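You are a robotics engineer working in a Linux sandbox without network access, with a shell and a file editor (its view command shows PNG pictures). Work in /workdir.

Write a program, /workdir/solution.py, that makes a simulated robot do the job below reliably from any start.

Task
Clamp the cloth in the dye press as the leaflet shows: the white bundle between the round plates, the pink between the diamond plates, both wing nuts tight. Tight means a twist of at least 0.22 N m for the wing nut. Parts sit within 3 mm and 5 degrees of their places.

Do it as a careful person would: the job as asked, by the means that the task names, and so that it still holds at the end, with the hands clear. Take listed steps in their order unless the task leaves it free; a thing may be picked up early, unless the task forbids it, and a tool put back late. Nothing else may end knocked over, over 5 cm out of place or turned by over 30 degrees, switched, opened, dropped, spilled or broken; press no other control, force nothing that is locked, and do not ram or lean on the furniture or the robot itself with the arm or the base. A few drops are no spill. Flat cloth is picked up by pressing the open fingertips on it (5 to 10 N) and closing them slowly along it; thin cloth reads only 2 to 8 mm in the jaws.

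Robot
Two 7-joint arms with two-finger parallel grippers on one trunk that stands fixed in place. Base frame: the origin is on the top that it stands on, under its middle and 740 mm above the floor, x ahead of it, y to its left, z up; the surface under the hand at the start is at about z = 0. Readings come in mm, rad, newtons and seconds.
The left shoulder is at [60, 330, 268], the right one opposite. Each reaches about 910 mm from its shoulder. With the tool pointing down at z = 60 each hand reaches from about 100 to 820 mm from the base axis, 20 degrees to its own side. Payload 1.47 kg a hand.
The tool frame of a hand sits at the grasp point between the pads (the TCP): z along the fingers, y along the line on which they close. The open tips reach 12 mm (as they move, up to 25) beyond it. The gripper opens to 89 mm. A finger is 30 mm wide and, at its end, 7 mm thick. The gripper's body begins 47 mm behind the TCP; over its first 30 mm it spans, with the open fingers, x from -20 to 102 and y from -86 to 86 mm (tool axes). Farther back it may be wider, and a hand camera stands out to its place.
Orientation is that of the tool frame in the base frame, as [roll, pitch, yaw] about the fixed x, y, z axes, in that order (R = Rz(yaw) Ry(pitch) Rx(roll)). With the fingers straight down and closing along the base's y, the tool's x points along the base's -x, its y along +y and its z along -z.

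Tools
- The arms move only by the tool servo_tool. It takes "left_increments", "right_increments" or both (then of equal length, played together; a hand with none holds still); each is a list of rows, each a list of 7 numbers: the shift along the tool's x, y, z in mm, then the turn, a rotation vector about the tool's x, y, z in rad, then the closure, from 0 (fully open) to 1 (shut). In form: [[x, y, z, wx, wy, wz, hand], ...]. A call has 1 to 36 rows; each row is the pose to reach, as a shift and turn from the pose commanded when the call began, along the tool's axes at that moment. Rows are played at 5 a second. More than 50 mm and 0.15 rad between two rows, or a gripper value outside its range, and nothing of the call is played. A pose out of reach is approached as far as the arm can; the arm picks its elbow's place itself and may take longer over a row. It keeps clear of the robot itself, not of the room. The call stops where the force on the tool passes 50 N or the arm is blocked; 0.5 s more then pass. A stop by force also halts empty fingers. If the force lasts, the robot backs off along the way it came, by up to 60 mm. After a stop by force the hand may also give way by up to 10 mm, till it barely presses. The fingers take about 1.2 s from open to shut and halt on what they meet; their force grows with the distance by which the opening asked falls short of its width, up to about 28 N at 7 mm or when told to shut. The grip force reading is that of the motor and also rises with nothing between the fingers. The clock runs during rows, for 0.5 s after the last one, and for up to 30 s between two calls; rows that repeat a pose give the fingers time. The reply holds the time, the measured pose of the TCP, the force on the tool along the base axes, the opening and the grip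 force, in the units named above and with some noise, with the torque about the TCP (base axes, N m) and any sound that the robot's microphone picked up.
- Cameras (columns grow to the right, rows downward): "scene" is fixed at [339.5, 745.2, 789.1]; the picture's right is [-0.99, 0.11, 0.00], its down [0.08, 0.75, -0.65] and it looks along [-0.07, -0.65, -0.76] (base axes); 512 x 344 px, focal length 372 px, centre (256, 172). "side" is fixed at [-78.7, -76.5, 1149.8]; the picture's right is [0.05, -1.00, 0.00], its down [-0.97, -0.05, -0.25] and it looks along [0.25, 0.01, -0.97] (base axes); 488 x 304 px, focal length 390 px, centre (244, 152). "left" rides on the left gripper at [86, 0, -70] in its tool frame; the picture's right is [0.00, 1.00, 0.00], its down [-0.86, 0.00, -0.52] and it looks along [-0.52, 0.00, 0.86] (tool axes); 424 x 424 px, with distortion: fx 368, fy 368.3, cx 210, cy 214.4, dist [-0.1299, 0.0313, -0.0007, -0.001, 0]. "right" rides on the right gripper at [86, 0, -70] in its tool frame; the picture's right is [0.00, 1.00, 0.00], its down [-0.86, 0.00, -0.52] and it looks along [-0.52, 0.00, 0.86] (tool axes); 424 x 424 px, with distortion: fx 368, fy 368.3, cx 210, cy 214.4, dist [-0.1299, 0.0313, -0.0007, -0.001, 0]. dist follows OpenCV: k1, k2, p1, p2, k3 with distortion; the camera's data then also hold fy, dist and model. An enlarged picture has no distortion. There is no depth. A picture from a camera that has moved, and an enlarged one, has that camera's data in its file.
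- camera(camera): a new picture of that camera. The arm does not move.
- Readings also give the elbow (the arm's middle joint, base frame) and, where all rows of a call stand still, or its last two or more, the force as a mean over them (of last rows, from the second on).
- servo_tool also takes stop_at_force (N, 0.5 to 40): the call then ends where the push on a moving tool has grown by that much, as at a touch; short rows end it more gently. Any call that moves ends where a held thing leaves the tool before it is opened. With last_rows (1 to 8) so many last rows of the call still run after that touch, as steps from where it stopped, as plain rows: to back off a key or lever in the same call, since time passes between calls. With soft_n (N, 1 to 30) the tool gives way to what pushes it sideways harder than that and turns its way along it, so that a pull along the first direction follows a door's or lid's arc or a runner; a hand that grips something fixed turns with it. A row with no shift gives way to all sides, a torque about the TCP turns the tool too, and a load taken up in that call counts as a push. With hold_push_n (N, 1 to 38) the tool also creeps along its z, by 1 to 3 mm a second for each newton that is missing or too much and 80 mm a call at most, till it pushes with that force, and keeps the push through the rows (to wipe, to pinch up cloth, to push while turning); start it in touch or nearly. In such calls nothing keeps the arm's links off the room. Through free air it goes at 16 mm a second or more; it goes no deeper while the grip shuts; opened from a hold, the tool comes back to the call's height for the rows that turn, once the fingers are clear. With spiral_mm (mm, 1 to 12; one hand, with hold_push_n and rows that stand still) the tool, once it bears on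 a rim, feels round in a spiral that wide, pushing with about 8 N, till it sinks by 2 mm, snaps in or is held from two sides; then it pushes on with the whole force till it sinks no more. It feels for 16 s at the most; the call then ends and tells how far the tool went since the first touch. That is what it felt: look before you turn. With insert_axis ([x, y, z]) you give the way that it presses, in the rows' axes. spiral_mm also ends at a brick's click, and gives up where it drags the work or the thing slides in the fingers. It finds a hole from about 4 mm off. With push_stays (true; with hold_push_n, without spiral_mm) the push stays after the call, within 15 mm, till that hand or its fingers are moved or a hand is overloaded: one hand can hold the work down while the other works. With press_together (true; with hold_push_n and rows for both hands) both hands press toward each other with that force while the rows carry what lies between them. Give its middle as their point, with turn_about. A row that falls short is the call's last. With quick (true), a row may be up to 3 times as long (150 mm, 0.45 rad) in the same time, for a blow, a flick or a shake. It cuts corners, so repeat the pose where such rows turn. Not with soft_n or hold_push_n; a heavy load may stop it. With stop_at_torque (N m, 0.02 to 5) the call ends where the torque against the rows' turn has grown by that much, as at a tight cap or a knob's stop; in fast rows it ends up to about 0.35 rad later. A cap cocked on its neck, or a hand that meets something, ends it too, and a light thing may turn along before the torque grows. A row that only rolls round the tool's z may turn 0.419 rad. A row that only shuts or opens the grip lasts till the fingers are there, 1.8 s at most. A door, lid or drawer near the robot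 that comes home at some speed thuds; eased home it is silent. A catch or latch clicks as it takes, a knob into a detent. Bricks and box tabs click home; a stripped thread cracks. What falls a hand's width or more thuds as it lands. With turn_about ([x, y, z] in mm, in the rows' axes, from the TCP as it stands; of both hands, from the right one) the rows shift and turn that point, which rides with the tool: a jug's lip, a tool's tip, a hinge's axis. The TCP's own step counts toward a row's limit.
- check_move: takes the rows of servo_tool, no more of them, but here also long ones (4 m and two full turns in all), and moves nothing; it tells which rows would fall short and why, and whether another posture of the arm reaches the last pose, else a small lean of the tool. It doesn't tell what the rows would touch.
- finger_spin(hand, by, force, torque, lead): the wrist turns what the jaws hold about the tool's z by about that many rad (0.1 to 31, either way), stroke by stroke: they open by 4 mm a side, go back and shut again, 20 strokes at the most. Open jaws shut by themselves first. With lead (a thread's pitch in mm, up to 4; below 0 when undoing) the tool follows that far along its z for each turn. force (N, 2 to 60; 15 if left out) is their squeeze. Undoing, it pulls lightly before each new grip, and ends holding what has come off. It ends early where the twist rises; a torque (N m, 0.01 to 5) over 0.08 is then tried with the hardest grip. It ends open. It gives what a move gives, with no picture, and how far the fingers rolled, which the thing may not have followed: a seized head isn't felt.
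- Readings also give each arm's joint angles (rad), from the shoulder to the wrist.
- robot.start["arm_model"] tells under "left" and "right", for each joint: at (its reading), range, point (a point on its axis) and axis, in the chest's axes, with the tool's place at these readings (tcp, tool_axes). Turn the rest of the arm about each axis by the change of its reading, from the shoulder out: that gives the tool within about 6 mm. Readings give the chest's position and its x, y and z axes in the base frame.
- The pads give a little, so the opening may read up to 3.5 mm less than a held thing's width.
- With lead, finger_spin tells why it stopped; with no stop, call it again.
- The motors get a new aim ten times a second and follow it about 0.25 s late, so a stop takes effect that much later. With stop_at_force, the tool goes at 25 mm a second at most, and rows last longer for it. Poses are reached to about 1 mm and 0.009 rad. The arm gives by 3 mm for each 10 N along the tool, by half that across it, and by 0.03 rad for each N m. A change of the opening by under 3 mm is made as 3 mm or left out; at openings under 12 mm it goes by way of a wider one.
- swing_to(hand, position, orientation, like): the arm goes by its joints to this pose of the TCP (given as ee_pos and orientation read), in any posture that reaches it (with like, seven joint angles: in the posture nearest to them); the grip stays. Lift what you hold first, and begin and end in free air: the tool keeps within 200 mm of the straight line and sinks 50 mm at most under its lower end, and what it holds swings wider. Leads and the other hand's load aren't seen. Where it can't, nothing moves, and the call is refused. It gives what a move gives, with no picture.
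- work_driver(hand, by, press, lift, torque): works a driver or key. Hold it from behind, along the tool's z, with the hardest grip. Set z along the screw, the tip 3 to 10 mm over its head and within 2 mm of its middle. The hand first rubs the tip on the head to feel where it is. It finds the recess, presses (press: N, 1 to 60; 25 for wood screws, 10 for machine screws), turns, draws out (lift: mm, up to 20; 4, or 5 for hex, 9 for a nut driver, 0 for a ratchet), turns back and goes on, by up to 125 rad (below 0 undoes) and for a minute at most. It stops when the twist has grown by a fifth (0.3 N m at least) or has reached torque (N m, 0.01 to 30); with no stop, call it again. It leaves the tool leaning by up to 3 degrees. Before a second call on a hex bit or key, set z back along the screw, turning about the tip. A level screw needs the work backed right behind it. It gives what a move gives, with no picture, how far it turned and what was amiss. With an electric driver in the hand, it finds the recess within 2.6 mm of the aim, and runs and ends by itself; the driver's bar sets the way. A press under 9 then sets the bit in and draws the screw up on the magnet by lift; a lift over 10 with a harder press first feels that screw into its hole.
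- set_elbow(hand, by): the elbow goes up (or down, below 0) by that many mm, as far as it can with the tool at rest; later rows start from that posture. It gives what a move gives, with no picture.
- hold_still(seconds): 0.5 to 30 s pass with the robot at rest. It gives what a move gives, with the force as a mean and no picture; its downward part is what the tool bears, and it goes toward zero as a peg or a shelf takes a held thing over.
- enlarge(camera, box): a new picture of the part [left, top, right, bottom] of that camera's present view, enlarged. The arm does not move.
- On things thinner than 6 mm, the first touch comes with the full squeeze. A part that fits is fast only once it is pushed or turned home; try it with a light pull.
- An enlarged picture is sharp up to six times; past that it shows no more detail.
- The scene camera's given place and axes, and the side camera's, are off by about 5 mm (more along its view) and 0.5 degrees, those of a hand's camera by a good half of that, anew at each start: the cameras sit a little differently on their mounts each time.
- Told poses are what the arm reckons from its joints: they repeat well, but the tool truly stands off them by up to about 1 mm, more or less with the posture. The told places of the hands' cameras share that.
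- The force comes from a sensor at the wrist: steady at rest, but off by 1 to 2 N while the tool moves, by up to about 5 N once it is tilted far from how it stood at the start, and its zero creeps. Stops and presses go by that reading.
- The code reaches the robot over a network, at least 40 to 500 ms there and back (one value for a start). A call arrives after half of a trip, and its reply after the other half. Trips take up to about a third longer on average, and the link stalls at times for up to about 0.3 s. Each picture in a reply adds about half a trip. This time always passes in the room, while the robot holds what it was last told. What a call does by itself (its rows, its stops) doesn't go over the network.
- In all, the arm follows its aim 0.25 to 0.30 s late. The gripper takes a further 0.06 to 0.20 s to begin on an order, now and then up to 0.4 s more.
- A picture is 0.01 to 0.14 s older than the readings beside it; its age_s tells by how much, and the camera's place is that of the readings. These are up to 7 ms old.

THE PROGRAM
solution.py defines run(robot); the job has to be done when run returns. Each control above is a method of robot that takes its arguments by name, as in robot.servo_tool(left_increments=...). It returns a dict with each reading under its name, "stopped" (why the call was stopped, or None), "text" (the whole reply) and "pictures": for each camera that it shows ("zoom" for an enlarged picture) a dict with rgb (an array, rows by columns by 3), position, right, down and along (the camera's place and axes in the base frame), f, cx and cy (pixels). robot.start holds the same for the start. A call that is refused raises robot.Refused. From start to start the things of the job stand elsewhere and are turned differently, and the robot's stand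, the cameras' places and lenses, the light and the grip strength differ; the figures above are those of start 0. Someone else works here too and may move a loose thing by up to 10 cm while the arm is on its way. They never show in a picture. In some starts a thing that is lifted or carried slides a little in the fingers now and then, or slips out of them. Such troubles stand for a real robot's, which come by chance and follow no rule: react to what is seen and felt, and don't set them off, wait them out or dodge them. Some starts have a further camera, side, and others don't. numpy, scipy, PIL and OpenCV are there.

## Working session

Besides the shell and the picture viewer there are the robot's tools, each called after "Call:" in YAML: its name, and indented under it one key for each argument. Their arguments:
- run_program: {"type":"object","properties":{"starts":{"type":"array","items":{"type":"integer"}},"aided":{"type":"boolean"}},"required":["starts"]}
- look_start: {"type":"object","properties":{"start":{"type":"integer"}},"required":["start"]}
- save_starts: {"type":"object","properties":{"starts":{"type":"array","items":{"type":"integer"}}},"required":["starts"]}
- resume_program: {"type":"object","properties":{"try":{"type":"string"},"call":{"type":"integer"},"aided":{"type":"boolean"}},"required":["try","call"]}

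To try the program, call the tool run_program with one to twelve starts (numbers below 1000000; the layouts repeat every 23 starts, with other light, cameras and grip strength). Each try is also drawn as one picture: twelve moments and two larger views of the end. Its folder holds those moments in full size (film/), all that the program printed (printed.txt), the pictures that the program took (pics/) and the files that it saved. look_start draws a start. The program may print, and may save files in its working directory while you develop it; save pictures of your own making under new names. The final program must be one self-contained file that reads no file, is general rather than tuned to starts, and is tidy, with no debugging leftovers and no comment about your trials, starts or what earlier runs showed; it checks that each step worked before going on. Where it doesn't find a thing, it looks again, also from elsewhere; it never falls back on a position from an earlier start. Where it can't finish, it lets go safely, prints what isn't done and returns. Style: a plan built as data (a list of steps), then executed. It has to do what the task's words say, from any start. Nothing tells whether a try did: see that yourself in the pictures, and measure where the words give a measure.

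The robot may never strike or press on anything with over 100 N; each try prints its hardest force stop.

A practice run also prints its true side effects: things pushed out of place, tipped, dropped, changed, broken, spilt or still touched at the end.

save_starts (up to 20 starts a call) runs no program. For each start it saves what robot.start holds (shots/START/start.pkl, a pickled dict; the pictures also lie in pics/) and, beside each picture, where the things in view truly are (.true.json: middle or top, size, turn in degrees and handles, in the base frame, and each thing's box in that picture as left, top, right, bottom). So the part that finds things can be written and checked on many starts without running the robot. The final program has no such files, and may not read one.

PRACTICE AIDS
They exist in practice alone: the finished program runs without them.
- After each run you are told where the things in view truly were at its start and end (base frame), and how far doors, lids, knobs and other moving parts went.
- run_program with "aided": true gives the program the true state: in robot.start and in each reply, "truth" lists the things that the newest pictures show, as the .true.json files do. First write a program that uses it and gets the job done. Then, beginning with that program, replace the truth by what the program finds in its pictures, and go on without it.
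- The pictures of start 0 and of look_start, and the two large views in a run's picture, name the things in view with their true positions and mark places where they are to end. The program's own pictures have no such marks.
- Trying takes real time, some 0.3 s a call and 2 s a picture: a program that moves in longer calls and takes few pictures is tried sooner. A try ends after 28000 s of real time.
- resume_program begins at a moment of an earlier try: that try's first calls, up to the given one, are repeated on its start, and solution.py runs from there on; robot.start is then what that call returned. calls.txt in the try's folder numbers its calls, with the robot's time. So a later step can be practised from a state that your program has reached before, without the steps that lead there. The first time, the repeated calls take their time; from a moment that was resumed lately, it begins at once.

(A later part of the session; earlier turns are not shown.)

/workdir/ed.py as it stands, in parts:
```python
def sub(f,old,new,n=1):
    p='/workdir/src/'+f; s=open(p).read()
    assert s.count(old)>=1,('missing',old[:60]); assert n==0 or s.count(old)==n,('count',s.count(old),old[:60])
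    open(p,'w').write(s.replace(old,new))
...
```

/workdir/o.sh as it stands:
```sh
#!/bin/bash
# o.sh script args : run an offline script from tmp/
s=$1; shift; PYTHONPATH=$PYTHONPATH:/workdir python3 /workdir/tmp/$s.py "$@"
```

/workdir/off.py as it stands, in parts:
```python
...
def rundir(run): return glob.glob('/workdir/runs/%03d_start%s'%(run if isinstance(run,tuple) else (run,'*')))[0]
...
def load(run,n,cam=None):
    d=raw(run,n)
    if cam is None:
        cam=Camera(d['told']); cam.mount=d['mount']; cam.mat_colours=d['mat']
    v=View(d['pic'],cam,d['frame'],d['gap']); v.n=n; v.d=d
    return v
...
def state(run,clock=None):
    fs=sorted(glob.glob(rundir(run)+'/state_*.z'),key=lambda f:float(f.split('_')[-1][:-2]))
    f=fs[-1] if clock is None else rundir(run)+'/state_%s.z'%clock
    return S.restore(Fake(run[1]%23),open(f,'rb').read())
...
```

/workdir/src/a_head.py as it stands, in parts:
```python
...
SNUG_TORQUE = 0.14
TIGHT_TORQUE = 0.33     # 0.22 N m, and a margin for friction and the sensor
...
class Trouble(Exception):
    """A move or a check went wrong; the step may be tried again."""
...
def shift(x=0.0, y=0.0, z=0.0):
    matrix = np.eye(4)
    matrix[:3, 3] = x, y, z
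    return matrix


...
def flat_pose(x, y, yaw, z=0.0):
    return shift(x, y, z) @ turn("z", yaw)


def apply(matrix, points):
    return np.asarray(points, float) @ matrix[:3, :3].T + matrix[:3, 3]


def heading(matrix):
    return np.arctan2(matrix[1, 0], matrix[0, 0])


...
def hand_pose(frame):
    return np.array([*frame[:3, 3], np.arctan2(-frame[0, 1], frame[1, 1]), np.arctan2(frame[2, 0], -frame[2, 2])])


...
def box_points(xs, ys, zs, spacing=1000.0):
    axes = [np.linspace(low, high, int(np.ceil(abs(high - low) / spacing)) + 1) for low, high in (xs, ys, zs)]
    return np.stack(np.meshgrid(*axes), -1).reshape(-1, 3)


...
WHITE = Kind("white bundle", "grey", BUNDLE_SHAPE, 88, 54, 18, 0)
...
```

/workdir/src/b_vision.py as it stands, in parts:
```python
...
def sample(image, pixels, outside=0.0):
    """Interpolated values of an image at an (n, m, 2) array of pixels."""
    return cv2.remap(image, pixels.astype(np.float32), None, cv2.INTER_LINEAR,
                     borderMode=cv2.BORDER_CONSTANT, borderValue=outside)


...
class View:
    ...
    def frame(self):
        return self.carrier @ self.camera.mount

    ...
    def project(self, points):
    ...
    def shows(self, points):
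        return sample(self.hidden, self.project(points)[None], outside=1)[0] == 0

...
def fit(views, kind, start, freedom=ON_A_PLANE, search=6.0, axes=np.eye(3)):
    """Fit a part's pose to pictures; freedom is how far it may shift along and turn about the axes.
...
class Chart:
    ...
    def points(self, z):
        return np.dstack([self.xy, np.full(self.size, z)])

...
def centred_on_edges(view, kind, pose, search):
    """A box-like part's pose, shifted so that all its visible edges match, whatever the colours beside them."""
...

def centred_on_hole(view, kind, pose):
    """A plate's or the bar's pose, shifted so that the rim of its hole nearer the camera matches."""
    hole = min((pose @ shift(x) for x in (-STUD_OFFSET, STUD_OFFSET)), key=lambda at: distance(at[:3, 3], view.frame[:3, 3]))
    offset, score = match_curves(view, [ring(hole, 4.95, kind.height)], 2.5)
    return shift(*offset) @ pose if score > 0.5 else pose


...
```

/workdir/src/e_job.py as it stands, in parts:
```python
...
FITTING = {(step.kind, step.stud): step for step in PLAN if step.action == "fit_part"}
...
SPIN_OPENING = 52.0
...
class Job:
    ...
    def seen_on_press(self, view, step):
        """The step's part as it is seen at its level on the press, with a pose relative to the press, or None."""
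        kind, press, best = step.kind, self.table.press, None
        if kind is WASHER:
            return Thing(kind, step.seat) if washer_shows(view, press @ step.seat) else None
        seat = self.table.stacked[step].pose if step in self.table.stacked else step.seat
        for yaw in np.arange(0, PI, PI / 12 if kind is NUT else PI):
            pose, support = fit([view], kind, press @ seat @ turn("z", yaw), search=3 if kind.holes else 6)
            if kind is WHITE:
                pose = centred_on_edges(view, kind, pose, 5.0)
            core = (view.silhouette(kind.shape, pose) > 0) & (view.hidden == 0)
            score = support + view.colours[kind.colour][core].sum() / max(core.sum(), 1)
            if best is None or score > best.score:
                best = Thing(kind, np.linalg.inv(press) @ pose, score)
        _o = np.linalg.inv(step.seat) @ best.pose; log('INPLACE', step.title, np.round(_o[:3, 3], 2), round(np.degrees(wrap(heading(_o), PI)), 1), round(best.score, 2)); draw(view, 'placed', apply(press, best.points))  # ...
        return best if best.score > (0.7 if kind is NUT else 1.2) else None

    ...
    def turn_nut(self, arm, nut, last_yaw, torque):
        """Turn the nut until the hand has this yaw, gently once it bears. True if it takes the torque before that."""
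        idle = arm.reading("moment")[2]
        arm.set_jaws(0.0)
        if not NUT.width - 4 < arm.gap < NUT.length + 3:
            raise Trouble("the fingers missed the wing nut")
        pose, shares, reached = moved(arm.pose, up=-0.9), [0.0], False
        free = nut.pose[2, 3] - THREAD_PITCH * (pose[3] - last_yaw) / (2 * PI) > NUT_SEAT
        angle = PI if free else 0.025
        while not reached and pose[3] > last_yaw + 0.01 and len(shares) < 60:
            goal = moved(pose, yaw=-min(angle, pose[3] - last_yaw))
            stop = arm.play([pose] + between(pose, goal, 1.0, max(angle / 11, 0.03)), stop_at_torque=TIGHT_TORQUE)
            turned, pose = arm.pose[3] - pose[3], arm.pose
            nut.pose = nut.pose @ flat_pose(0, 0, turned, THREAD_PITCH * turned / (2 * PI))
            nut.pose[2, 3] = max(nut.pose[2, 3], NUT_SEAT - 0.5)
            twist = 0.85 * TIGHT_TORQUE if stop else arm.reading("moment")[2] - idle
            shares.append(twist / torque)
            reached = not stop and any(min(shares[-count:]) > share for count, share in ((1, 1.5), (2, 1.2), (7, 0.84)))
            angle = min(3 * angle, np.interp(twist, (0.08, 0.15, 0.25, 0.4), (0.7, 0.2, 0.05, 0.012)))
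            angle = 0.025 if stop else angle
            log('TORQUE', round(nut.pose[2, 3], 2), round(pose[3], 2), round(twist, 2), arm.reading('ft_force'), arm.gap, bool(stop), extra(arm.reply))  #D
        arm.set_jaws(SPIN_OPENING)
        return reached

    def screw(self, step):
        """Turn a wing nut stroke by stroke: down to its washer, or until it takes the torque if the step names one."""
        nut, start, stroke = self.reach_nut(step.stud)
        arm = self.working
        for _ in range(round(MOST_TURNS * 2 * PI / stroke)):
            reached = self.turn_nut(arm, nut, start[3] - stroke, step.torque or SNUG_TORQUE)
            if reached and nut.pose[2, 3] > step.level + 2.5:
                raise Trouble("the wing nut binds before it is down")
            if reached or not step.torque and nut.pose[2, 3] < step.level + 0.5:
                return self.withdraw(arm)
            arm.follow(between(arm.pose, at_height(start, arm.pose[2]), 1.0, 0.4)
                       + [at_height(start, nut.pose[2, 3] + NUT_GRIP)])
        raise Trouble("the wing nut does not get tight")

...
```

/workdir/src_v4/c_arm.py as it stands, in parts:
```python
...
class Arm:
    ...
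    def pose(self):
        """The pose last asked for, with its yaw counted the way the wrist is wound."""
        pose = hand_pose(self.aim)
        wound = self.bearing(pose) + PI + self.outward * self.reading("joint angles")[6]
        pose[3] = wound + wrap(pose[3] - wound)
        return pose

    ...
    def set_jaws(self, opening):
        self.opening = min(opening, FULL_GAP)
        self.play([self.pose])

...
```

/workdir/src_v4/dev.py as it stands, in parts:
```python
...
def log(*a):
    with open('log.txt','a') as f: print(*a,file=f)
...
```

View /workdir/my/w82.png

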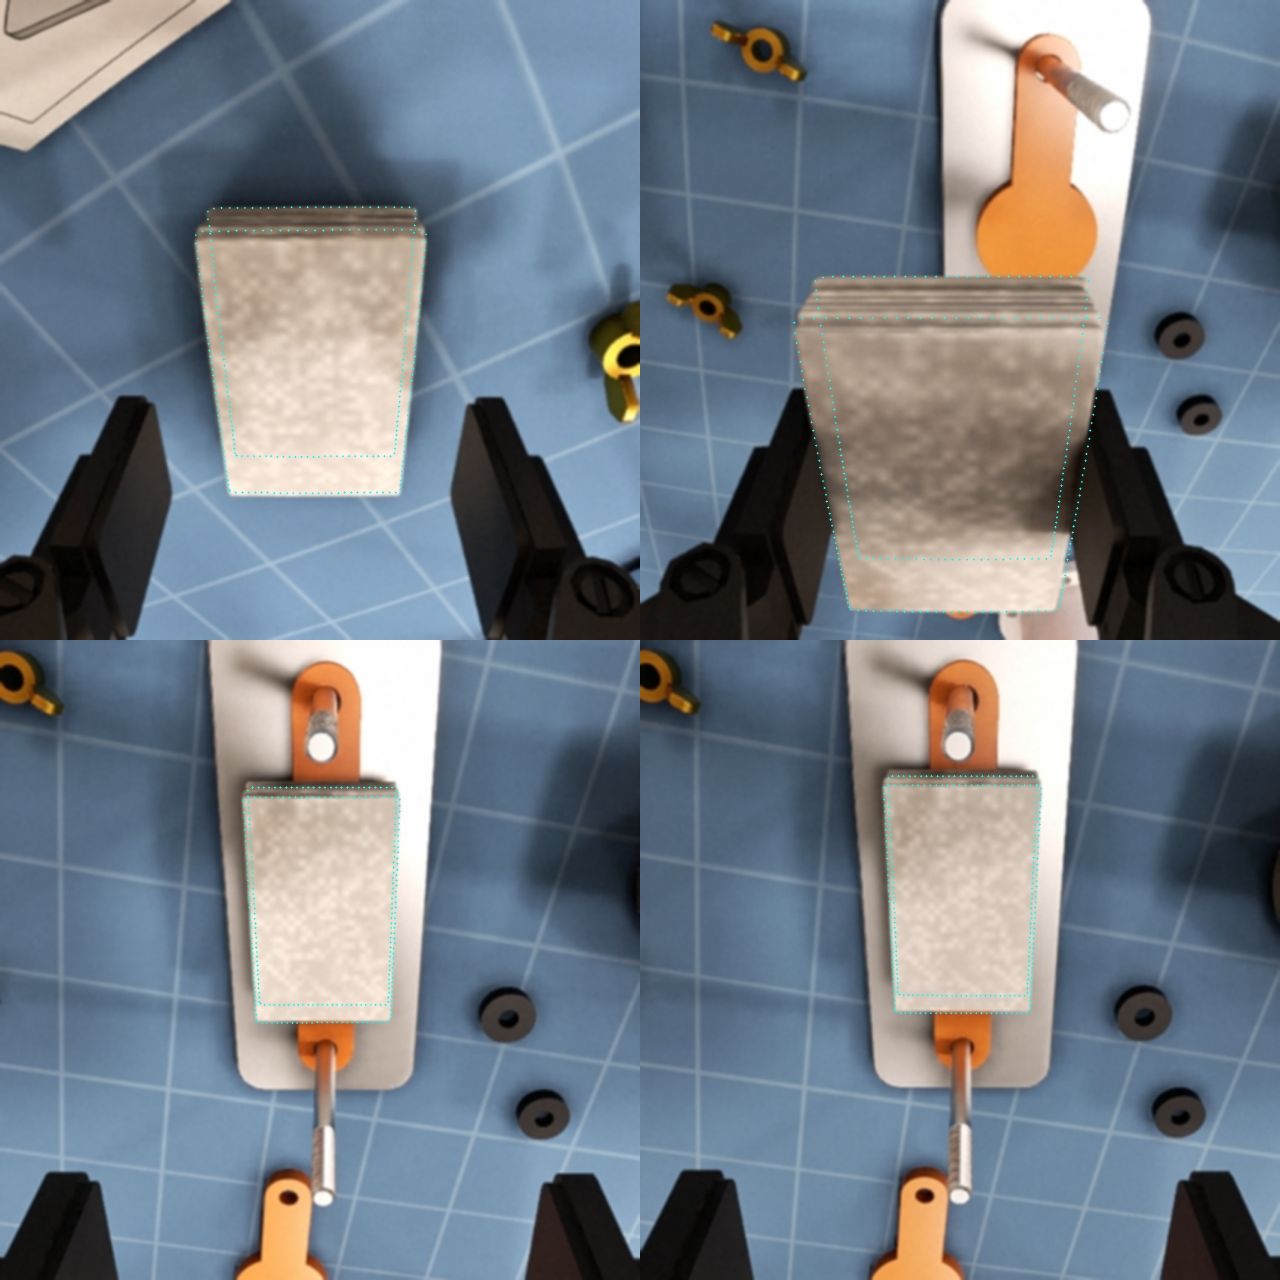

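```bash
cd /workdir; cat > tmp/sv2.py <<'E'
from off import *
S.draw=lambda *a:None; S.log=lambda *a:None
T={76:(1,1),77:(0,0),78:(-1,0),79:(1,1),80:(-1,1),81:(0,0),82:(0,-2),83:(0,-1),84:(1,0),85:(0,0),86:(1,1),87:(1,1)}
def ends(view,kind,pose):
    out=[]
    cam=apply(np.linalg.inv(pose),view.frame[:3,3])
    xs=np.arange(-5,5.01,0.1)
    for side in (-1,1):
        z=0.6 if side*cam[0]>kind.length/2 else 16.6
        pts=box_points((side*43.65,)*2,(-20,20),(z,z),1.0)+xs[:,None,None]*[1,0,0]
        w=sample(view.warmth,view.project(apply(pose,pts))).mean(1)
        g=side*ndimage.gaussian_filter1d(w,5,order=1,mode='nearest')
        out.append(xs[np.argmax(g)])
    return np.array(out)
rows=[]
for r,ss in ((32,T),(27,[54,55,56,57,58,59,60,62,68,74,75]),(26,range(40,51))):
  for s in ss:
    best=None
    for l in open(rundir((r,s))+'/log.txt'):
        if l.startswith('VIEW'): n=int(l.split()[1])
        if l.startswith('PRESS'): a=[float(x) for x in l.split()[2:5]]; press=flat_pose(a[0],a[1],np.radians(a[2]))
        if l.startswith('INPLACE white'): best=(n,press)
        if l.startswith('LOWER second round'): break
    n,press=best; v=load((r,s),n); seat=press@FITTING[WHITE,0].seat
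    sg=np.sign(np.cos(hand_pose(v.carrier)[3]-heading(press)))
    p1=fit([v],WHITE,seat,search=6)[0]; p0=centred_on_edges(v,WHITE,p1,5.)
    X=lambda p:(np.linalg.inv(press)@p)[0,3]
    e=ends(v,WHITE,p0)
    rows.append([s,*(sg*np.array([np.dot(T[s],press[:2,0]) if s in T else np.nan,X(p0),X(p1),X(p0)+e.mean()])),e[1]-e[0]])
rows=np.array(rows); print('start truth edges fit warmth lengthdiff'); print(np.round(rows,2))
d=rows[:12,2:5]-rows[:12,1:2]; print(d.mean(0).round(2),d.std(0).round(2))
E
./o.sh sv2
```

```text
start truth edges fit warmth lengthdiff
[[76.    0.89  0.41  0.42  0.21  0.  ]
 [77.    0.   -0.11 -0.31 -0.26 -0.1 ]
 [78.   -0.41 -0.19 -0.14  1.06 -0.5 ]
 [79.   -1.09 -1.68  0.4  -1.23  1.5 ]
 [80.    0.86  0.69  0.54  0.49  0.4 ]
 [81.    0.   -0.27 -0.32 -0.42  0.1 ]
 [82.   -1.97 -2.09 -1.76 -1.44  1.1 ]
 [83.   -1.    0.14  0.39  0.04 -0.8 ]
 [84.    0.07 -1.29 -0.36  0.31 -0.6 ]
 [85.    0.   -1.02 -0.62 -0.17  1.1 ]
 [86.    0.98  0.23  0.38  0.88  0.9 ]
 [87.   -1.38 -0.14 -0.17 -1.19  1.5 ]
 [54.     nan -1.01 -0.48  1.19 -2.  ]
 [55.     nan  0.36  0.17  0.11  0.1 ]
 [56.     nan -1.16 -1.03 -1.36  1.2 ]
 [57.     nan  0.92  0.69  0.72  0.4 ]
 [58.     nan  0.18  0.3   0.13 -0.3 ]
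 [59.     nan -2.05 -0.3  -1.    0.3 ]
 [60.     nan  0.37  0.42  0.07 -0.4 ]
 [62.     nan -0.31  0.23  0.24  1.5 ]
 [68.     nan -0.85 -0.9  -0.9   1.5 ]
 [74.     nan -1.01  1.29  0.34 -0.7 ]
 [75.     nan -0.85  0.22  0.5  -0.5 ]
 [40.     nan  0.99  1.19  1.89  0.6 ]
 [41.     nan -1.83 -1.59 -1.38  1.1 ]
 [42.     nan -0.14  0.01  0.36  0.8 ]
 [43.     nan -0.86 -0.72 -0.26  1.2 ]
 [44.     nan -1.36  0.21 -0.96  1.  ]
 [45.     nan -0.69 -0.99 -0.99  1.8 ]
 [46.     nan -1.72 -0.89 -1.17  1.5 ]
 [47.     nan -0.42 -0.78 -0.52 -0.6 ]
 [48.     nan -2.16  0.45 -0.51  0.3 ]
 [49.     nan  1.03  0.85  0.83  0.  ]
 [50.     nan  1.34  0.54  0.99 -0.5 ]]
[-0.19  0.12  0.11] [0.74 0.76 0.6 ]
```

```bash
cd /workdir; cat > tmp/e1.py <<'E'
from ed import *
sub('b_vision.py','''def centred_on_hole(view, kind, pose):
''','''def centred_on_ends(view, kind, pose):
    """A bundle's pose, shifted lengthwise to where its ends hide the warmer plate under it."""
    camera = apply(np.linalg.inv(pose), view.frame[:3, 3])
    heights, steps, found = kind.shape.points[:, 2], np.linspace(-4, 4, 81), []
    for end in (-kind.length / 2, kind.length / 2):
        z = heights.min() if camera[0] / end > 1 else heights.max()
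        edge = box_points((end, end), (-20, 20), (z, z), 1.0)
        if not view.shows(apply(pose, edge)).all():
            return pose
        warmth = sample(view.warmth, view.project(apply(pose, edge + steps[:, None, None] * [1, 0, 0]))).mean(1)
        found.append(steps[np.argmax(end * ndimage.gaussian_filter1d(warmth, 5, order=1, mode="nearest"))])
    return pose @ shift(np.mean(found))


def centred_on_hole(view, kind, pose):
''')
sub('e_job.py','pose = centred_on_edges(view, kind, pose, 5.0)','pose = centred_on_ends(view, kind, centred_on_edges(view, kind, pose, 5.0))')
sub('e_job.py','''gently once it bears. True if it takes the torque before that."""''','''gently once it bears.

        Gives the twist that it took if that came up to the torque on the way, else 0.
        """''')
sub('e_job.py','''        arm.set_jaws(SPIN_OPENING)
        return reached
''','''        arm.set_jaws(SPIN_OPENING)
        return shares[-1] * torque if reached else 0.0
''')
sub('e_job.py','''            reached = self.turn_nut(arm, nut, start[3] - stroke, step.torque or SNUG_TORQUE)
            if reached and nut.pose[2, 3] > step.level + 2.5:
                raise Trouble("the wing nut binds before it is down")
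            if reached or not''','''            twist = self.turn_nut(arm, nut, start[3] - stroke, step.torque or SNUG_TORQUE)
            if twist and nut.pose[2, 3] > step.level + 2.5:
                raise Trouble("the wing nut binds before it is down")
            if twist and step.torque == TIGHT_TORQUE:
                print(f"{step.title}: tight at {twist:.2f} N m")
            if twist or not''')
E
grep -q centred_on_ends src/e_job.py || PYTHONPATH=. python3 tmp/e1.py; python3 build.py dev; cat > tmp/sv3.py <<'E'
from off import *
S.draw=lambda *a:None; S.log=lambda *a:None
j=state((32,82),'623.0')
for s in (78,79,82,87):
    for l in open(rundir((32,s))+'/log.txt'):
        if l.startswith('VIEW'): n=int(l.split()[1])
        if l.startswith('PRESS'): a=[float(x) for x in l.split()[2:5]]; press=flat_pose(a[0],a[1],np.radians(a[2]))
        if l.startswith('INPLACE white'):
            j.table.press=press; j.table.stacked={}; t=j.seen_on_press(load((32,s),n),FITTING[WHITE,0]); print(s,l.strip()[20:],t and (np.round(t.pose[:2,3],2),round(t.score,2)))
        if l.startswith('LOWER second round'): break
E
./o.sh sv3
```

```text
2300 lines 117926 bytes
78  [ 0.66 -0.75  0.  ] -0.4 1.87 (array([ 0.89, -0.68]), np.float64(1.76))
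78  [ 1.28 -0.78  0.  ] -0.9 1.63 (array([ 1.35, -0.4 ]), np.float64(1.6))
78  [-0.21  0.81  0.  ] -0.2 1.65 (array([-0.11,  1.2 ]), np.float64(1.62))
78  [0.37 1.01 0.  ] -0.1 1.71 (array([-1.01,  1.3 ]), np.float64(1.96))
79  [ 4.9  -6.54  0.  ] -0.1 0.94 None
79  [ 4.81 -3.46  0.  ] -9.8 0.63 None
79  [0.05 0.98 0.  ] -0.2 1.98 (array([1.01, 0.94]), np.float64(1.78))
79  [0.21 1.1  0.  ] -0.1 1.97 (array([1.18, 1.21]), np.float64(1.78))
82  [ 3.   -0.84  0.  ] 0.2 1.92 (array([ 2.11, -1.  ]), np.float64(1.89))
82  [ 3.09 -0.86  0.  ] 0.3 1.93 (array([ 2.13, -1.05]), np.float64(1.96))
82  [-0.39  0.36  0.  ] -0.1 1.84 (array([-1.39,  0.23]), np.float64(1.94))
87  [-1.74  0.32  0.  ] -0.6 1.95 (array([-0.87, -0.  ]), np.float64(1.87))
87  [-1.97  0.18  0.  ] -0.7 1.88 (array([-0.87,  0.28]), np.float64(1.89))
87  [ 0.49 -0.47  0.  ] -0.4 1.95 (array([ 1.14, -0.76]), np.float64(1.92))
```

Call:
run_program:
  starts: [88,89,90,91,92,93,94,95,96,97,98,99]

```text
start 88: the program ran to its end; ended at 1396 s after 868 calls; force stops 0; side effects: none; picture: runs/034_start88/film.png
truly, at the start (base frame, mm): dye press base middle [234.0, -192.0, 59.0], turned -88.0 degrees; round plate middle [178.0, 13.0, 5.0], turned -85.0 degrees; white cloth bundle middle [241.0, 200.0, 9.0], turned -119.0 degrees; round plate middle [255.0, 24.0, 5.0], turned -92.0 degrees; diamond plate middle [176.0, -439.0, 5.0], turned -77.0 degrees; pink cloth bundle middle [128.0, -588.0, 9.0], turned -91.0 degrees; diamond plate middle [289.0, -421.0, 5.0], turned -108.0 degrees; clamp bar middle [89.0, -179.0, 6.0], turned 108.0 degrees; thick washer middle [350.0, -263.0, 4.0], turned 157.0 degrees; thick washer middle [318.0, -45.0, 4.0], turned 85.0 degrees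; wing nut middle [356.0, -132.0, 10.0], turned 16.0 degrees; wing nut middle [335.0, -313.0, 10.0], turned 5.0 degrees; sealed dye tub middle [515.0, -580.0, 42.0], turned -74.0 degrees; leaflet middle [527.0, -288.0, 133.0], turned -88.0 degrees; sealed dye tub middle [355.0, -750.0, 42.0], turned -83.0 degrees; sealed dye tub middle [605.0, -750.0, 42.0], turned -65.0 degrees
truly, at the end (base frame, mm): dye press base middle [234.0, -193.0, 59.0], turned -90.0 degrees; round plate middle [234.0, -193.0, 42.0], turned -90.0 degrees; white cloth bundle middle [234.0, -194.0, 29.0], turned -90.0 degrees; round plate middle [234.0, -193.0, 16.0], turned -90.0 degrees; diamond plate middle [234.0, -193.0, 78.0], turned -90.0 degrees; pink cloth bundle middle [234.0, -193.0, 65.0], turned 90.0 degrees; diamond plate middle [235.0, -192.0, 51.0], turned 90.0 degrees; clamp bar middle [234.0, -192.0, 89.0], turned -90.0 degrees; thick washer middle [234.0, -125.0, 99.0], turned 131.0 degrees; thick washer middle [234.0, -260.0, 99.0], turned 20.0 degrees; wing nut middle [234.0, -125.0, 113.0], turned -23.0 degrees; wing nut middle [234.0, -261.0, 113.0], turned 65.0 degrees; sealed dye tub middle [355.0, -750.0, 42.0], turned -83.0 degrees; sealed dye tub middle [515.0, -580.0, 42.0], turned -74.0 degrees
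pink bundle: the pink bundle slipped out of the fingers
second diamond plate: the diamond plate slipped out of the fingers
second washer: the washer slipped out of the fingers
tighten the first wing nut: tight at 0.81 N m
tighten the second wing nut: tight at 0.51 N m

start 89: the program ran to its end; ended at 1106 s after 724 calls; force stops 0; side effects: none; picture: runs/034_start89/film.png
truly, at the start (base frame, mm): dye press base middle [189.0, 87.0, 59.0], turned -99.0 degrees; round plate middle [204.0, 304.0, 5.0], turned -80.0 degrees; white cloth bundle middle [304.0, 476.0, 9.0], turned 80.0 degrees; round plate middle [337.0, 296.0, 5.0], turned -98.0 degrees; diamond plate middle [89.0, -117.0, 5.0], turned -99.0 degrees; pink cloth bundle middle [344.0, -207.0, 9.0], turned -120.0 degrees; diamond plate middle [245.0, -127.0, 5.0], turned -85.0 degrees; clamp bar middle [374.0, 85.0, 6.0], turned -84.0 degrees; thick washer middle [388.0, -51.0, 4.0], turned -27.0 degrees; thick washer middle [446.0, 153.0, 4.0], turned -99.0 degrees; wing nut middle [298.0, 168.0, 10.0], turned -30.0 degrees; wing nut middle [315.0, -39.0, 10.0], turned 0.0 degrees; leaflet middle [587.0, 122.0, 133.0], turned -94.0 degrees; sealed dye tub middle [515.0, 480.0, 42.0], turned -101.0 degrees
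truly, at the end (base frame, mm): dye press base middle [187.0, 88.0, 59.0], turned -101.0 degrees; round plate middle [187.0, 88.0, 42.0], turned 79.0 degrees; white cloth bundle middle [186.0, 87.0, 29.0], turned -101.0 degrees; round plate middle [187.0, 89.0, 16.0], turned 79.0 degrees; diamond plate middle [187.0, 89.0, 78.0], turned 79.0 degrees; pink cloth bundle middle [186.0, 87.0, 65.0], turned -101.0 degrees; diamond plate middle [187.0, 88.0, 51.0], turned -101.0 degrees; clamp bar middle [186.0, 88.0, 89.0], turned -101.0 degrees; thick washer middle [173.0, 22.0, 99.0], turned -39.0 degrees; thick washer middle [199.0, 155.0, 99.0], turned -104.0 degrees; wing nut middle [174.0, 21.0, 113.0], turned -77.0 degrees; wing nut middle [200.0, 155.0, 113.0], turned -145.0 degrees; sealed dye tub middle [355.0, 650.0, 42.0], turned -110.0 degrees; sealed dye tub middle [355.0, -450.0, 42.0], turned -83.0 degrees
tighten the first wing nut: tight at 0.65 N m
tighten the second wing nut: tight at 0.67 N m

start 90: the program ran to its end; ended at 1144 s after 799 calls; force stops 0; side effects: none; picture: runs/034_start90/film.png
truly, at the start (base frame, mm): dye press base middle [196.0, -84.0, 59.0], turned -100.0 degrees; round plate middle [154.0, 126.0, 5.0], turned -106.0 degrees; white cloth bundle middle [224.0, 297.0, 9.0], turned -55.0 degrees; round plate middle [283.0, 132.0, 5.0], turned -90.0 degrees; diamond plate middle [169.0, -330.0, 5.0], turned -77.0 degrees; pink cloth bundle middle [196.0, -478.0, 9.0], turned -89.0 degrees; diamond plate middle [300.0, -328.0, 5.0], turned -94.0 degrees; clamp bar middle [416.0, -221.0, 6.0], turned 90.0 degrees; thick washer middle [381.0, 68.0, 4.0], turned -73.0 degrees; thick washer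 middle [307.0, -165.0, 4.0], turned -78.0 degrees; wing nut middle [336.0, 7.0, 8.0], turned 23.0 degrees; wing nut middle [318.0, -57.0, 10.0], turned -25.0 degrees; leaflet middle [562.0, -110.0, 133.0], turned -95.0 degrees; sealed dye tub middle [515.0, -480.0, 42.0], turned -74.0 degrees; sealed dye tub middle [515.0, 280.0, 42.0], turned -101.0 degrees; sealed dye tub middle [605.0, -650.0, 42.0], turned -65.0 degrees
truly, at the end (base frame, mm): dye press base middle [195.0, -85.0, 59.0], turned -102.0 degrees; round plate middle [194.0, -86.0, 42.0], turned -102.0 degrees; white cloth bundle middle [195.0, -84.0, 29.0], turned 78.0 degrees; round plate middle [195.0, -85.0, 16.0], turned -102.0 degrees; diamond plate middle [195.0, -85.0, 78.0], turned 78.0 degrees; pink cloth bundle middle [195.0, -85.0, 65.0], turned 78.0 degrees; diamond plate middle [196.0, -85.0, 51.0], turned -102.0 degrees; clamp bar middle [195.0, -85.0, 89.0], turned 78.0 degrees; thick washer middle [180.0, -151.0, 99.0], turned -102.0 degrees; thick washer middle [209.0, -19.0, 99.0], turned -99.0 degrees; wing nut middle [209.0, -18.0, 113.0], turned 170.0 degrees; wing nut middle [181.0, -152.0, 113.0], turned -79.0 degrees; sealed dye tub middle [355.0, -650.0, 42.0], turned -83.0 degrees; sealed dye tub middle [355.0, 450.0, 42.0], turned -110.0 degrees
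tighten the first wing nut: tight at 0.61 N m
tighten the second wing nut: tight at 0.56 N m

start 91: the program ran to its end; ended at 1138 s after 784 calls; force stops 0; side effects: none; picture: runs/034_start91/film.png
truly, at the start (base frame, mm): dye press base middle [404.0, 180.0, 59.0], turned 97.0 degrees; round plate middle [106.0, 129.0, 5.0], turned -56.0 degrees; white cloth bundle middle [284.0, 301.0, 9.0], turned 81.0 degrees; round plate middle [242.0, 142.0, 5.0], turned -106.0 degrees; diamond plate middle [199.0, -298.0, 5.0], turned -82.0 degrees; pink cloth bundle middle [291.0, -511.0, 9.0], turned 29.0 degrees; diamond plate middle [302.0, -331.0, 5.0], turned -105.0 degrees; clamp bar middle [435.0, -113.0, 6.0], turned -75.0 degrees; thick washer middle [139.0, -60.0, 4.0], turned 82.0 degrees; thick washer middle [279.0, -207.0, 4.0], turned 154.0 degrees; wing nut middle [231.0, -111.0, 8.0], turned -159.0 degrees; wing nut middle [316.0, -62.0, 8.0], turned -51.0 degrees; leaflet middle [596.0, 8.0, 133.0], turned -92.0 degrees; sealed dye tub middle [515.0, 280.0, 42.0], turned -101.0 degrees; sealed dye tub middle [515.0, -480.0, 42.0], turned -74.0 degrees; sealed dye tub middle [355.0, 450.0, 42.0], turned -110.0 degrees
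truly, at the end (base frame, mm): dye press base middle [404.0, 180.0, 59.0], turned 97.0 degrees; round plate middle [404.0, 181.0, 42.0], turned 97.0 degrees; white cloth bundle middle [405.0, 180.0, 29.0], turned 97.0 degrees; round plate middle [404.0, 181.0, 16.0], turned -83.0 degrees; diamond plate middle [404.0, 180.0, 78.0], turned -83.0 degrees; pink cloth bundle middle [404.0, 180.0, 65.0], turned 97.0 degrees; diamond plate middle [404.0, 181.0, 51.0], turned -83.0 degrees; clamp bar middle [402.0, 180.0, 89.0], turned -83.0 degrees; thick washer middle [411.0, 113.0, 99.0], turned 63.0 degrees; thick washer middle [395.0, 247.0, 99.0], turned -158.0 degrees; wing nut middle [412.0, 113.0, 113.0], turned -92.0 degrees; wing nut middle [395.0, 247.0, 113.0], turned -83.0 degrees; sealed dye tub middle [355.0, -650.0, 42.0], turned -83.0 degrees; sealed dye tub middle [355.0, 450.0, 42.0], turned -110.0 degrees
put on the second wing nut: the fingers missed the wing nut
tighten the first wing nut: tight at 0.44 N m
tighten the second wing nut: tight at 0.60 N m

start 92: the program ran to its end; ended at 1535 s after 1016 calls; force stops 0; side effects: none; picture: runs/034_start92/film.png
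truly, at the start (base frame, mm): dye press base middle [158.0, -34.0, 59.0], turned -1.0 degrees; round plate middle [160.0, 230.0, 5.0], turned -86.0 degrees; white cloth bundle middle [367.0, 402.0, 9.0], turned 84.0 degrees; round plate middle [325.0, 234.0, 5.0], turned -106.0 degrees; diamond plate middle [183.0, -239.0, 5.0], turned -118.0 degrees; pink cloth bundle middle [241.0, -487.0, 9.0], turned 155.0 degrees; diamond plate middle [318.0, -196.0, 5.0], turned -84.0 degrees; clamp bar middle [414.0, -95.0, 6.0], turned 95.0 degrees; thick washer middle [387.0, -259.0, 4.0], turned -83.0 degrees; thick washer middle [130.0, -115.0, 4.0], turned 117.0 degrees; wing nut middle [345.0, 73.0, 10.0], turned 13.0 degrees; wing nut middle [233.0, 88.0, 8.0], turned 45.0 degrees; sealed dye tub middle [515.0, -380.0, 42.0], turned -74.0 degrees; sealed dye tub middle [605.0, -550.0, 42.0], turned -65.0 degrees; sealed dye tub middle [355.0, -550.0, 42.0], turned -83.0 degrees; leaflet middle [595.0, 24.0, 133.0], turned -89.0 degrees
truly, at the end (base frame, mm): dye press base middle [180.0, -35.0, 59.0], turned -2.0 degrees; round plate middle [180.0, -36.0, 42.0], turned -2.0 degrees; white cloth bundle middle [180.0, -35.0, 29.0], turned -3.0 degrees; round plate middle [179.0, -36.0, 16.0], turned 178.0 degrees; diamond plate middle [180.0, -35.0, 78.0], turned 178.0 degrees; pink cloth bundle middle [180.0, -34.0, 65.0], turned 178.0 degrees; diamond plate middle [180.0, -34.0, 51.0], turned -2.0 degrees; clamp bar middle [180.0, -35.0, 89.0], turned -2.0 degrees; thick washer middle [111.0, -32.0, 99.0], turned -36.0 degrees; thick washer middle [248.0, -37.0, 99.0], turned 144.0 degrees; wing nut middle [112.0, -33.0, 113.0], turned -87.0 degrees; wing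 nut middle [248.0, -38.0, 113.0], turned 175.0 degrees; sealed dye tub middle [355.0, -550.0, 42.0], turned -83.0 degrees; sealed dye tub middle [355.0, 550.0, 42.0], turned -110.0 degrees
second round plate: the round plate slipped out of the fingers
put on the second wing nut: the wing nut could not be taken
tighten the first wing nut: tight at 0.66 N m
tighten the second wing nut: tight at 0.53 N m

start 93: the program ran to its end; ended at 1548 s after 925 calls; force stops 0; side effects: none; picture: runs/034_start93/film.png
truly, at the start (base frame, mm): dye press base middle [219.0, 7.0, 59.0], turned -96.0 degrees; round plate middle [111.0, 118.0, 5.0], turned -93.0 degrees; white cloth bundle middle [346.0, 341.0, 9.0], turned -129.0 degrees; round plate middle [218.0, 233.0, 5.0], turned -86.0 degrees; diamond plate middle [188.0, -251.0, 5.0], turned -63.0 degrees; pink cloth bundle middle [162.0, -420.0, 9.0], turned 30.0 degrees; diamond plate middle [344.0, -219.0, 5.0], turned -88.0 degrees; clamp bar middle [383.0, 40.0, 6.0], turned -80.0 degrees; thick washer middle [436.0, -118.0, 4.0], turned -41.0 degrees; thick washer middle [118.0, -45.0, 4.0], turned -116.0 degrees; wing nut middle [308.0, 134.0, 10.0], turned 22.0 degrees; wing nut middle [330.0, -92.0, 8.0], turned 62.0 degrees; sealed dye tub middle [515.0, -380.0, 42.0], turned -74.0 degrees; leaflet middle [601.0, 65.0, 133.0], turned -94.0 degrees; sealed dye tub middle [515.0, 380.0, 42.0], turned -101.0 degrees; sealed dye tub middle [355.0, -550.0, 42.0], turned -83.0 degrees
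truly, at the end (base frame, mm): dye press base middle [217.0, 6.0, 59.0], turned -98.0 degrees; round plate middle [217.0, 6.0, 42.0], turned -98.0 degrees; white cloth bundle middle [217.0, 6.0, 29.0], turned 81.0 degrees; round plate middle [218.0, 6.0, 16.0], turned -98.0 degrees; diamond plate middle [216.0, 6.0, 78.0], turned 81.0 degrees; pink cloth bundle middle [217.0, 7.0, 65.0], turned -99.0 degrees; diamond plate middle [217.0, 7.0, 51.0], turned -99.0 degrees; clamp bar middle [216.0, 7.0, 89.0], turned -98.0 degrees; thick washer middle [206.0, -61.0, 99.0], turned -17.0 degrees; thick washer middle [226.0, 74.0, 99.0], turned -178.0 degrees; wing nut middle [207.0, -61.0, 113.0], turned 59.0 degrees; wing nut middle [226.0, 73.0, 113.0], turned 155.0 degrees; sealed dye tub middle [355.0, 550.0, 42.0], turned -110.0 degrees; sealed dye tub middle [355.0, -550.0, 42.0], turned -83.0 degrees
second round plate: the round plate slipped out of the fingers
second washer: the washer slipped out of the fingers
tighten the first wing nut: tight at 0.51 N m
tighten the second wing nut: tight at 0.59 N m

start 94: the program ran to its end; ended at 1211 s after 763 calls; force stops 0; side effects: none; picture: runs/034_start94/film.png
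truly, at the start (base frame, mm): dye press base middle [209.0, 91.0, 59.0], turned -82.0 degrees; round plate middle [183.0, 355.0, 5.0], turned -76.0 degrees; white cloth bundle middle [368.0, 468.0, 9.0], turned -15.0 degrees; round plate middle [420.0, 269.0, 5.0], turned 105.0 degrees; diamond plate middle [131.0, -121.0, 5.0], turned -65.0 degrees; pink cloth bundle middle [325.0, -336.0, 9.0], turned -146.0 degrees; diamond plate middle [282.0, -157.0, 5.0], turned -70.0 degrees; clamp bar middle [421.0, -88.0, 6.0], turned -77.0 degrees; thick washer middle [74.0, 110.0, 4.0], turned -70.0 degrees; thick washer middle [438.0, 104.0, 4.0], turned -66.0 degrees; wing nut middle [349.0, 102.0, 8.0], turned -2.0 degrees; wing nut middle [313.0, 19.0, 8.0], turned -70.0 degrees; leaflet middle [598.0, 116.0, 133.0], turned -87.0 degrees; sealed dye tub middle [515.0, -280.0, 42.0], turned -74.0 degrees
truly, at the end (base frame, mm): dye press base middle [209.0, 90.0, 59.0], turned -82.0 degrees; round plate middle [210.0, 90.0, 42.0], turned 97.0 degrees; white cloth bundle middle [210.0, 91.0, 29.0], turned -83.0 degrees; round plate middle [210.0, 90.0, 16.0], turned 98.0 degrees; diamond plate middle [209.0, 90.0, 78.0], turned -83.0 degrees; pink cloth bundle middle [209.0, 90.0, 65.0], turned -83.0 degrees; diamond plate middle [209.0, 91.0, 51.0], turned -82.0 degrees; clamp bar middle [209.0, 91.0, 89.0], turned -83.0 degrees; thick washer middle [200.0, 157.0, 99.0], turned -29.0 degrees; thick washer middle [217.0, 23.0, 99.0], turned -106.0 degrees; wing nut middle [218.0, 23.0, 113.0], turned 75.0 degrees; wing nut middle [200.0, 158.0, 113.0], turned -179.0 degrees; sealed dye tub middle [355.0, 650.0, 42.0], turned -110.0 degrees; sealed dye tub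 middle [355.0, -450.0, 42.0], turned -83.0 degrees
tighten the first wing nut: tight at 0.54 N m
tighten the second wing nut: tight at 0.61 N m

start 95: the program ran to its end; ended at 1263 s after 760 calls; force stops 0; side effects: none; picture: runs/034_start95/film.png
truly, at the start (base frame, mm): dye press base middle [216.0, 1.0, 59.0], turned -98.0 degrees; round plate middle [222.0, 221.0, 5.0], turned -89.0 degrees; white cloth bundle middle [380.0, 350.0, 9.0], turned 179.0 degrees; round plate middle [295.0, 215.0, 5.0], turned -90.0 degrees; diamond plate middle [164.0, -208.0, 5.0], turned -100.0 degrees; pink cloth bundle middle [386.0, -432.0, 9.0], turned 90.0 degrees; diamond plate middle [393.0, -135.0, 5.0], turned -90.0 degrees; clamp bar middle [419.0, 207.0, 6.0], turned -100.0 degrees; thick washer middle [123.0, 249.0, 4.0], turned 106.0 degrees; thick washer middle [431.0, 88.0, 4.0], turned -28.0 degrees; wing nut middle [347.0, 99.0, 8.0], turned -21.0 degrees; wing nut middle [337.0, -19.0, 10.0], turned 26.0 degrees; leaflet middle [597.0, -5.0, 133.0], turned -94.0 degrees; sealed dye tub middle [515.0, -380.0, 42.0], turned -74.0 degrees; sealed dye tub middle [515.0, 380.0, 42.0], turned -101.0 degrees
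truly, at the end (base frame, mm): dye press base middle [216.0, 1.0, 59.0], turned -98.0 degrees; round plate middle [216.0, 2.0, 42.0], turned -98.0 degrees; white cloth bundle middle [216.0, 0.0, 29.0], turned 83.0 degrees; round plate middle [217.0, 1.0, 16.0], turned -98.0 degrees; diamond plate middle [216.0, 0.0, 78.0], turned 82.0 degrees; pink cloth bundle middle [216.0, 1.0, 65.0], turned -98.0 degrees; diamond plate middle [217.0, 1.0, 51.0], turned -98.0 degrees; clamp bar middle [215.0, 0.0, 89.0], turned -98.0 degrees; thick washer middle [225.0, 68.0, 99.0], turned 1.0 degrees; thick washer middle [206.0, -66.0, 99.0], turned -2.0 degrees; wing nut middle [225.0, 68.0, 113.0], turned 173.0 degrees; wing nut middle [207.0, -66.0, 113.0], turned -42.0 degrees; sealed dye tub middle [355.0, -550.0, 42.0], turned -83.0 degrees; sealed dye tub middle [355.0, 550.0, 42.0], turned -110.0 degrees
tighten the first wing nut: tight at 0.49 N m
tighten the second wing nut: tight at 0.53 N m

start 96: the program ran to its end; ended at 1684 s after 1151 calls; force stops 0; side effects: none; picture: runs/034_start96/film.png
truly, at the start (base frame, mm): dye press base middle [173.0, -23.0, 59.0], turned -146.0 degrees; round plate middle [204.0, 212.0, 5.0], turned -89.0 degrees; white cloth bundle middle [294.0, 321.0, 9.0], turned 178.0 degrees; round plate middle [354.0, 189.0, 5.0], turned -70.0 degrees; diamond plate middle [202.0, -237.0, 5.0], turned -104.0 degrees; pink cloth bundle middle [242.0, -395.0, 9.0], turned 134.0 degrees; diamond plate middle [307.0, -234.0, 5.0], turned -100.0 degrees; clamp bar middle [369.0, 6.0, 6.0], turned -92.0 degrees; thick washer middle [350.0, -119.0, 4.0], turned 74.0 degrees; thick washer middle [85.0,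 130.0, 4.0], turned -155.0 degrees; wing nut middle [310.0, 14.0, 8.0], turned 158.0 degrees; wing nut middle [310.0, -72.0, 10.0], turned 3.0 degrees; leaflet middle [566.0, 51.0, 133.0], turned -104.0 degrees; sealed dye tub middle [515.0, 380.0, 42.0], turned -101.0 degrees; sealed dye tub middle [515.0, -380.0, 42.0], turned -74.0 degrees; sealed dye tub middle [355.0, 550.0, 42.0], turned -110.0 degrees
truly, at the end (base frame, mm): dye press base middle [165.0, -66.0, 59.0], turned -159.0 degrees; round plate middle [165.0, -66.0, 42.0], turned -159.0 degrees; white cloth bundle middle [166.0, -66.0, 29.0], turned -159.0 degrees; round plate middle [166.0, -67.0, 16.0], turned -159.0 degrees; diamond plate middle [166.0, -67.0, 78.0], turned -159.0 degrees; pink cloth bundle middle [165.0, -65.0, 65.0], turned -159.0 degrees; diamond plate middle [165.0, -67.0, 51.0], turned 21.0 degrees; clamp bar middle [165.0, -65.0, 89.0], turned 21.0 degrees; thick washer middle [102.0, -90.0, 99.0], turned 121.0 degrees; thick washer middle [229.0, -42.0, 99.0], turned -104.0 degrees; wing nut middle [229.0, -42.0, 113.0], turned -119.0 degrees; wing nut middle [102.0, -90.0, 113.0], turned 137.0 degrees; sealed dye tub middle [355.0, -550.0, 42.0], turned -83.0 degrees; sealed dye tub middle [355.0, 550.0, 42.0], turned -110.0 degrees; wound wool ball middle [335.0, 970.0, 32.0], turned 60.0 degrees
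second round plate: the studs of the press are not to be seen
second round plate: the round plate slipped out of the fingers
centre the white bundle: the white bundle does not sit in its place
pink bundle: the pink bundle slipped out of the fingers
put on the second wing nut: the wing nut slipped out of the fingers
put on the second wing nut: the fingers missed the wing nut
tighten the first wing nut: tight at 0.47 N m
tighten the second wing nut: tight at 0.55 N m

start 97: the program ran to its end; ended at 1079 s after 760 calls; force stops 0; side effects: none; picture: runs/034_start97/film.png
truly, at the start (base frame, mm): dye press base middle [227.0, 0.0, 59.0], turned -90.0 degrees; round plate middle [215.0, 209.0, 5.0], turned -99.0 degrees; white cloth bundle middle [277.0, 397.0, 9.0], turned -133.0 degrees; round plate middle [365.0, 221.0, 5.0], turned -123.0 degrees; diamond plate middle [90.0, -130.0, 5.0], turned -110.0 degrees; pink cloth bundle middle [338.0, -399.0, 9.0], turned 135.0 degrees; diamond plate middle [333.0, -217.0, 5.0], turned -69.0 degrees; clamp bar middle [105.0, 110.0, 6.0], turned -84.0 degrees; thick washer middle [370.0, 106.0, 4.0], turned 6.0 degrees; thick washer middle [322.0, 91.0, 4.0], turned -17.0 degrees; wing nut middle [354.0, 41.0, 10.0], turned 10.0 degrees; wing nut middle [335.0, -17.0, 8.0], turned 116.0 degrees; leaflet middle [519.0, -99.0, 133.0], turned -85.0 degrees; sealed dye tub middle [515.0, -380.0, 42.0], turned -74.0 degrees; sealed dye tub middle [515.0, 380.0, 42.0], turned -101.0 degrees
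truly, at the end (base frame, mm): dye press base middle [227.0, 0.0, 59.0], turned -90.0 degrees; round plate middle [227.0, 0.0, 42.0], turned -90.0 degrees; white cloth bundle middle [227.0, -1.0, 29.0], turned 91.0 degrees; round plate middle [227.0, -1.0, 16.0], turned -90.0 degrees; diamond plate middle [227.0, 0.0, 78.0], turned 90.0 degrees; pink cloth bundle middle [227.0, 0.0, 65.0], turned -90.0 degrees; diamond plate middle [227.0, 1.0, 51.0], turned -91.0 degrees; clamp bar middle [227.0, -1.0, 89.0], turned -91.0 degrees; thick washer middle [225.0, -68.0, 99.0], turned -16.0 degrees; thick washer middle [226.0, 67.0, 99.0], turned -44.0 degrees; wing nut middle [227.0, -68.0, 113.0], turned -72.0 degrees; wing nut middle [227.0, 68.0, 113.0], turned -130.0 degrees; sealed dye tub middle [355.0, -550.0, 42.0], turned -83.0 degrees; sealed dye tub middle [355.0, 550.0, 42.0], turned -110.0 degrees
put on the second wing nut: the wing nut slipped out of the fingers
tighten the first wing nut: tight at 0.58 N m
tighten the second wing nut: tight at 0.56 N m

start 98: the program ran to its end; ended at 1513 s after 1008 calls; force stops 0; side effects: none; picture: runs/034_start98/film.png
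truly, at the start (base frame, mm): dye press base middle [186.0, -50.0, 59.0], turned -91.0 degrees; round plate middle [150.0, 144.0, 5.0], turned -92.0 degrees; white cloth bundle middle [326.0, 354.0, 9.0], turned 161.0 degrees; round plate middle [307.0, 116.0, 5.0], turned -77.0 degrees; diamond plate middle [158.0, -249.0, 5.0], turned -91.0 degrees; pink cloth bundle middle [148.0, -442.0, 9.0], turned 9.0 degrees; diamond plate middle [320.0, -246.0, 5.0], turned -91.0 degrees; clamp bar middle [-31.0, -160.0, 6.0], turned -107.0 degrees; thick washer middle [37.0, 126.0, 4.0], turned 169.0 degrees; thick washer middle [274.0, -99.0, 4.0], turned -42.0 degrees; wing nut middle [328.0, -51.0, 8.0], turned 108.0 degrees; wing nut middle [264.0, -24.0, 10.0], turned -6.0 degrees; sealed dye tub middle [465.0, -430.0, 42.0], turned -74.0 degrees; leaflet middle [534.0, -1.0, 133.0], turned -87.0 degrees; sealed dye tub middle [555.0, -600.0, 42.0], turned -65.0 degrees; sealed dye tub middle [465.0, 330.0, 42.0], turned -101.0 degrees
truly, at the end (base frame, mm): dye press base middle [186.0, -50.0, 59.0], turned -92.0 degrees; round plate middle [185.0, -49.0, 42.0], turned -92.0 degrees; white cloth bundle middle [186.0, -50.0, 29.0], turned 89.0 degrees; round plate middle [186.0, -51.0, 16.0], turned -92.0 degrees; diamond plate middle [185.0, -50.0, 78.0], turned -92.0 degrees; pink cloth bundle middle [186.0, -50.0, 65.0], turned 88.0 degrees; diamond plate middle [186.0, -50.0, 51.0], turned -92.0 degrees; clamp bar middle [185.0, -51.0, 89.0], turned -92.0 degrees; thick washer middle [183.0, -118.0, 99.0], turned 67.0 degrees; thick washer middle [187.0, 18.0, 99.0], turned 37.0 degrees; wing nut middle [187.0, 18.0, 113.0], turned -141.0 degrees;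 wing nut middle [184.0, -118.0, 113.0], turned 64.0 degrees; sealed dye tub middle [305.0, -600.0, 42.0], turned -83.0 degrees; sealed dye tub middle [306.0, 500.0, 42.0], turned -110.0 degrees
white bundle: the white bundle slipped out of the fingers
second round plate: the round plate slipped out of the fingers
second diamond plate: the diamond plate slipped out of the fingers
first washer: the washer slipped out of the fingers
put on the second wing nut: the left arm was stopped: stopped in row 4 (left hand): the arm was blocked (forearm on something outside); the commanded pose is now the measured one
tighten the first wing nut: tight at 0.57 N m
tighten the second wing nut: tight at 0.61 N m

start 99: the program ran to its end; ended at 1337 s after 1001 calls; force stops 0; side effects: none; picture: runs/034_start99/film.png
truly, at the start (base frame, mm): dye press base middle [222.0, 207.0, 59.0], turned 94.0 degrees; round plate middle [198.0, 415.0, 5.0], turned -102.0 degrees; white cloth bundle middle [352.0, 595.0, 9.0], turned -89.0 degrees; round plate middle [321.0, 420.0, 5.0], turned -90.0 degrees; diamond plate middle [127.0, -24.0, 5.0], turned -81.0 degrees; pink cloth bundle middle [185.0, -190.0, 9.0], turned 169.0 degrees; diamond plate middle [280.0, -3.0, 5.0], turned -79.0 degrees; clamp bar middle [410.0, -8.0, 6.0], turned 87.0 degrees; thick washer middle [446.0, 348.0, 4.0], turned -84.0 degrees; thick washer middle [406.0, 212.0, 4.0], turned 118.0 degrees; wing nut middle [300.0, 284.0, 8.0], turned 100.0 degrees; wing nut middle [312.0, 123.0, 10.0], turned 13.0 degrees; leaflet middle [588.0, 153.0, 133.0], turned -94.0 degrees; sealed dye tub middle [515.0, -180.0, 42.0], turned -74.0 degrees; sealed dye tub middle [515.0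, 580.0, 42.0], turned -101.0 degrees; sealed dye tub middle [355.0, 750.0, 42.0], turned -110.0 degrees
truly, at the end (base frame, mm): dye press base middle [226.0, 165.0, 59.0], turned 95.0 degrees; round plate middle [226.0, 165.0, 42.0], turned 95.0 degrees; white cloth bundle middle [226.0, 166.0, 29.0], turned 95.0 degrees; round plate middle [226.0, 165.0, 16.0], turned 95.0 degrees; diamond plate middle [225.0, 164.0, 78.0], turned -85.0 degrees; pink cloth bundle middle [226.0, 164.0, 65.0], turned 95.0 degrees; diamond plate middle [226.0, 165.0, 51.0], turned -85.0 degrees; clamp bar middle [225.0, 166.0, 89.0], turned 95.0 degrees; thick washer middle [219.0, 233.0, 99.0], turned -118.0 degrees; thick washer middle [231.0, 98.0, 99.0], turned 84.0 degrees; wing nut middle [220.0, 233.0, 113.0], turned -111.0 degrees; wing nut middle [232.0, 97.0, 113.0], turned -27.0 degrees; sealed dye tub middle [355.0, 750.0, 42.0], turned -110.0 degrees; sealed dye tub middle [515.0, 580.0, 42.0], turned -101.0 degrees
put on the second wing nut: the wing nut could not be taken
tighten the first wing nut: tight at 0.46 N m
tighten the second wing nut: tight at 0.55 N m
```

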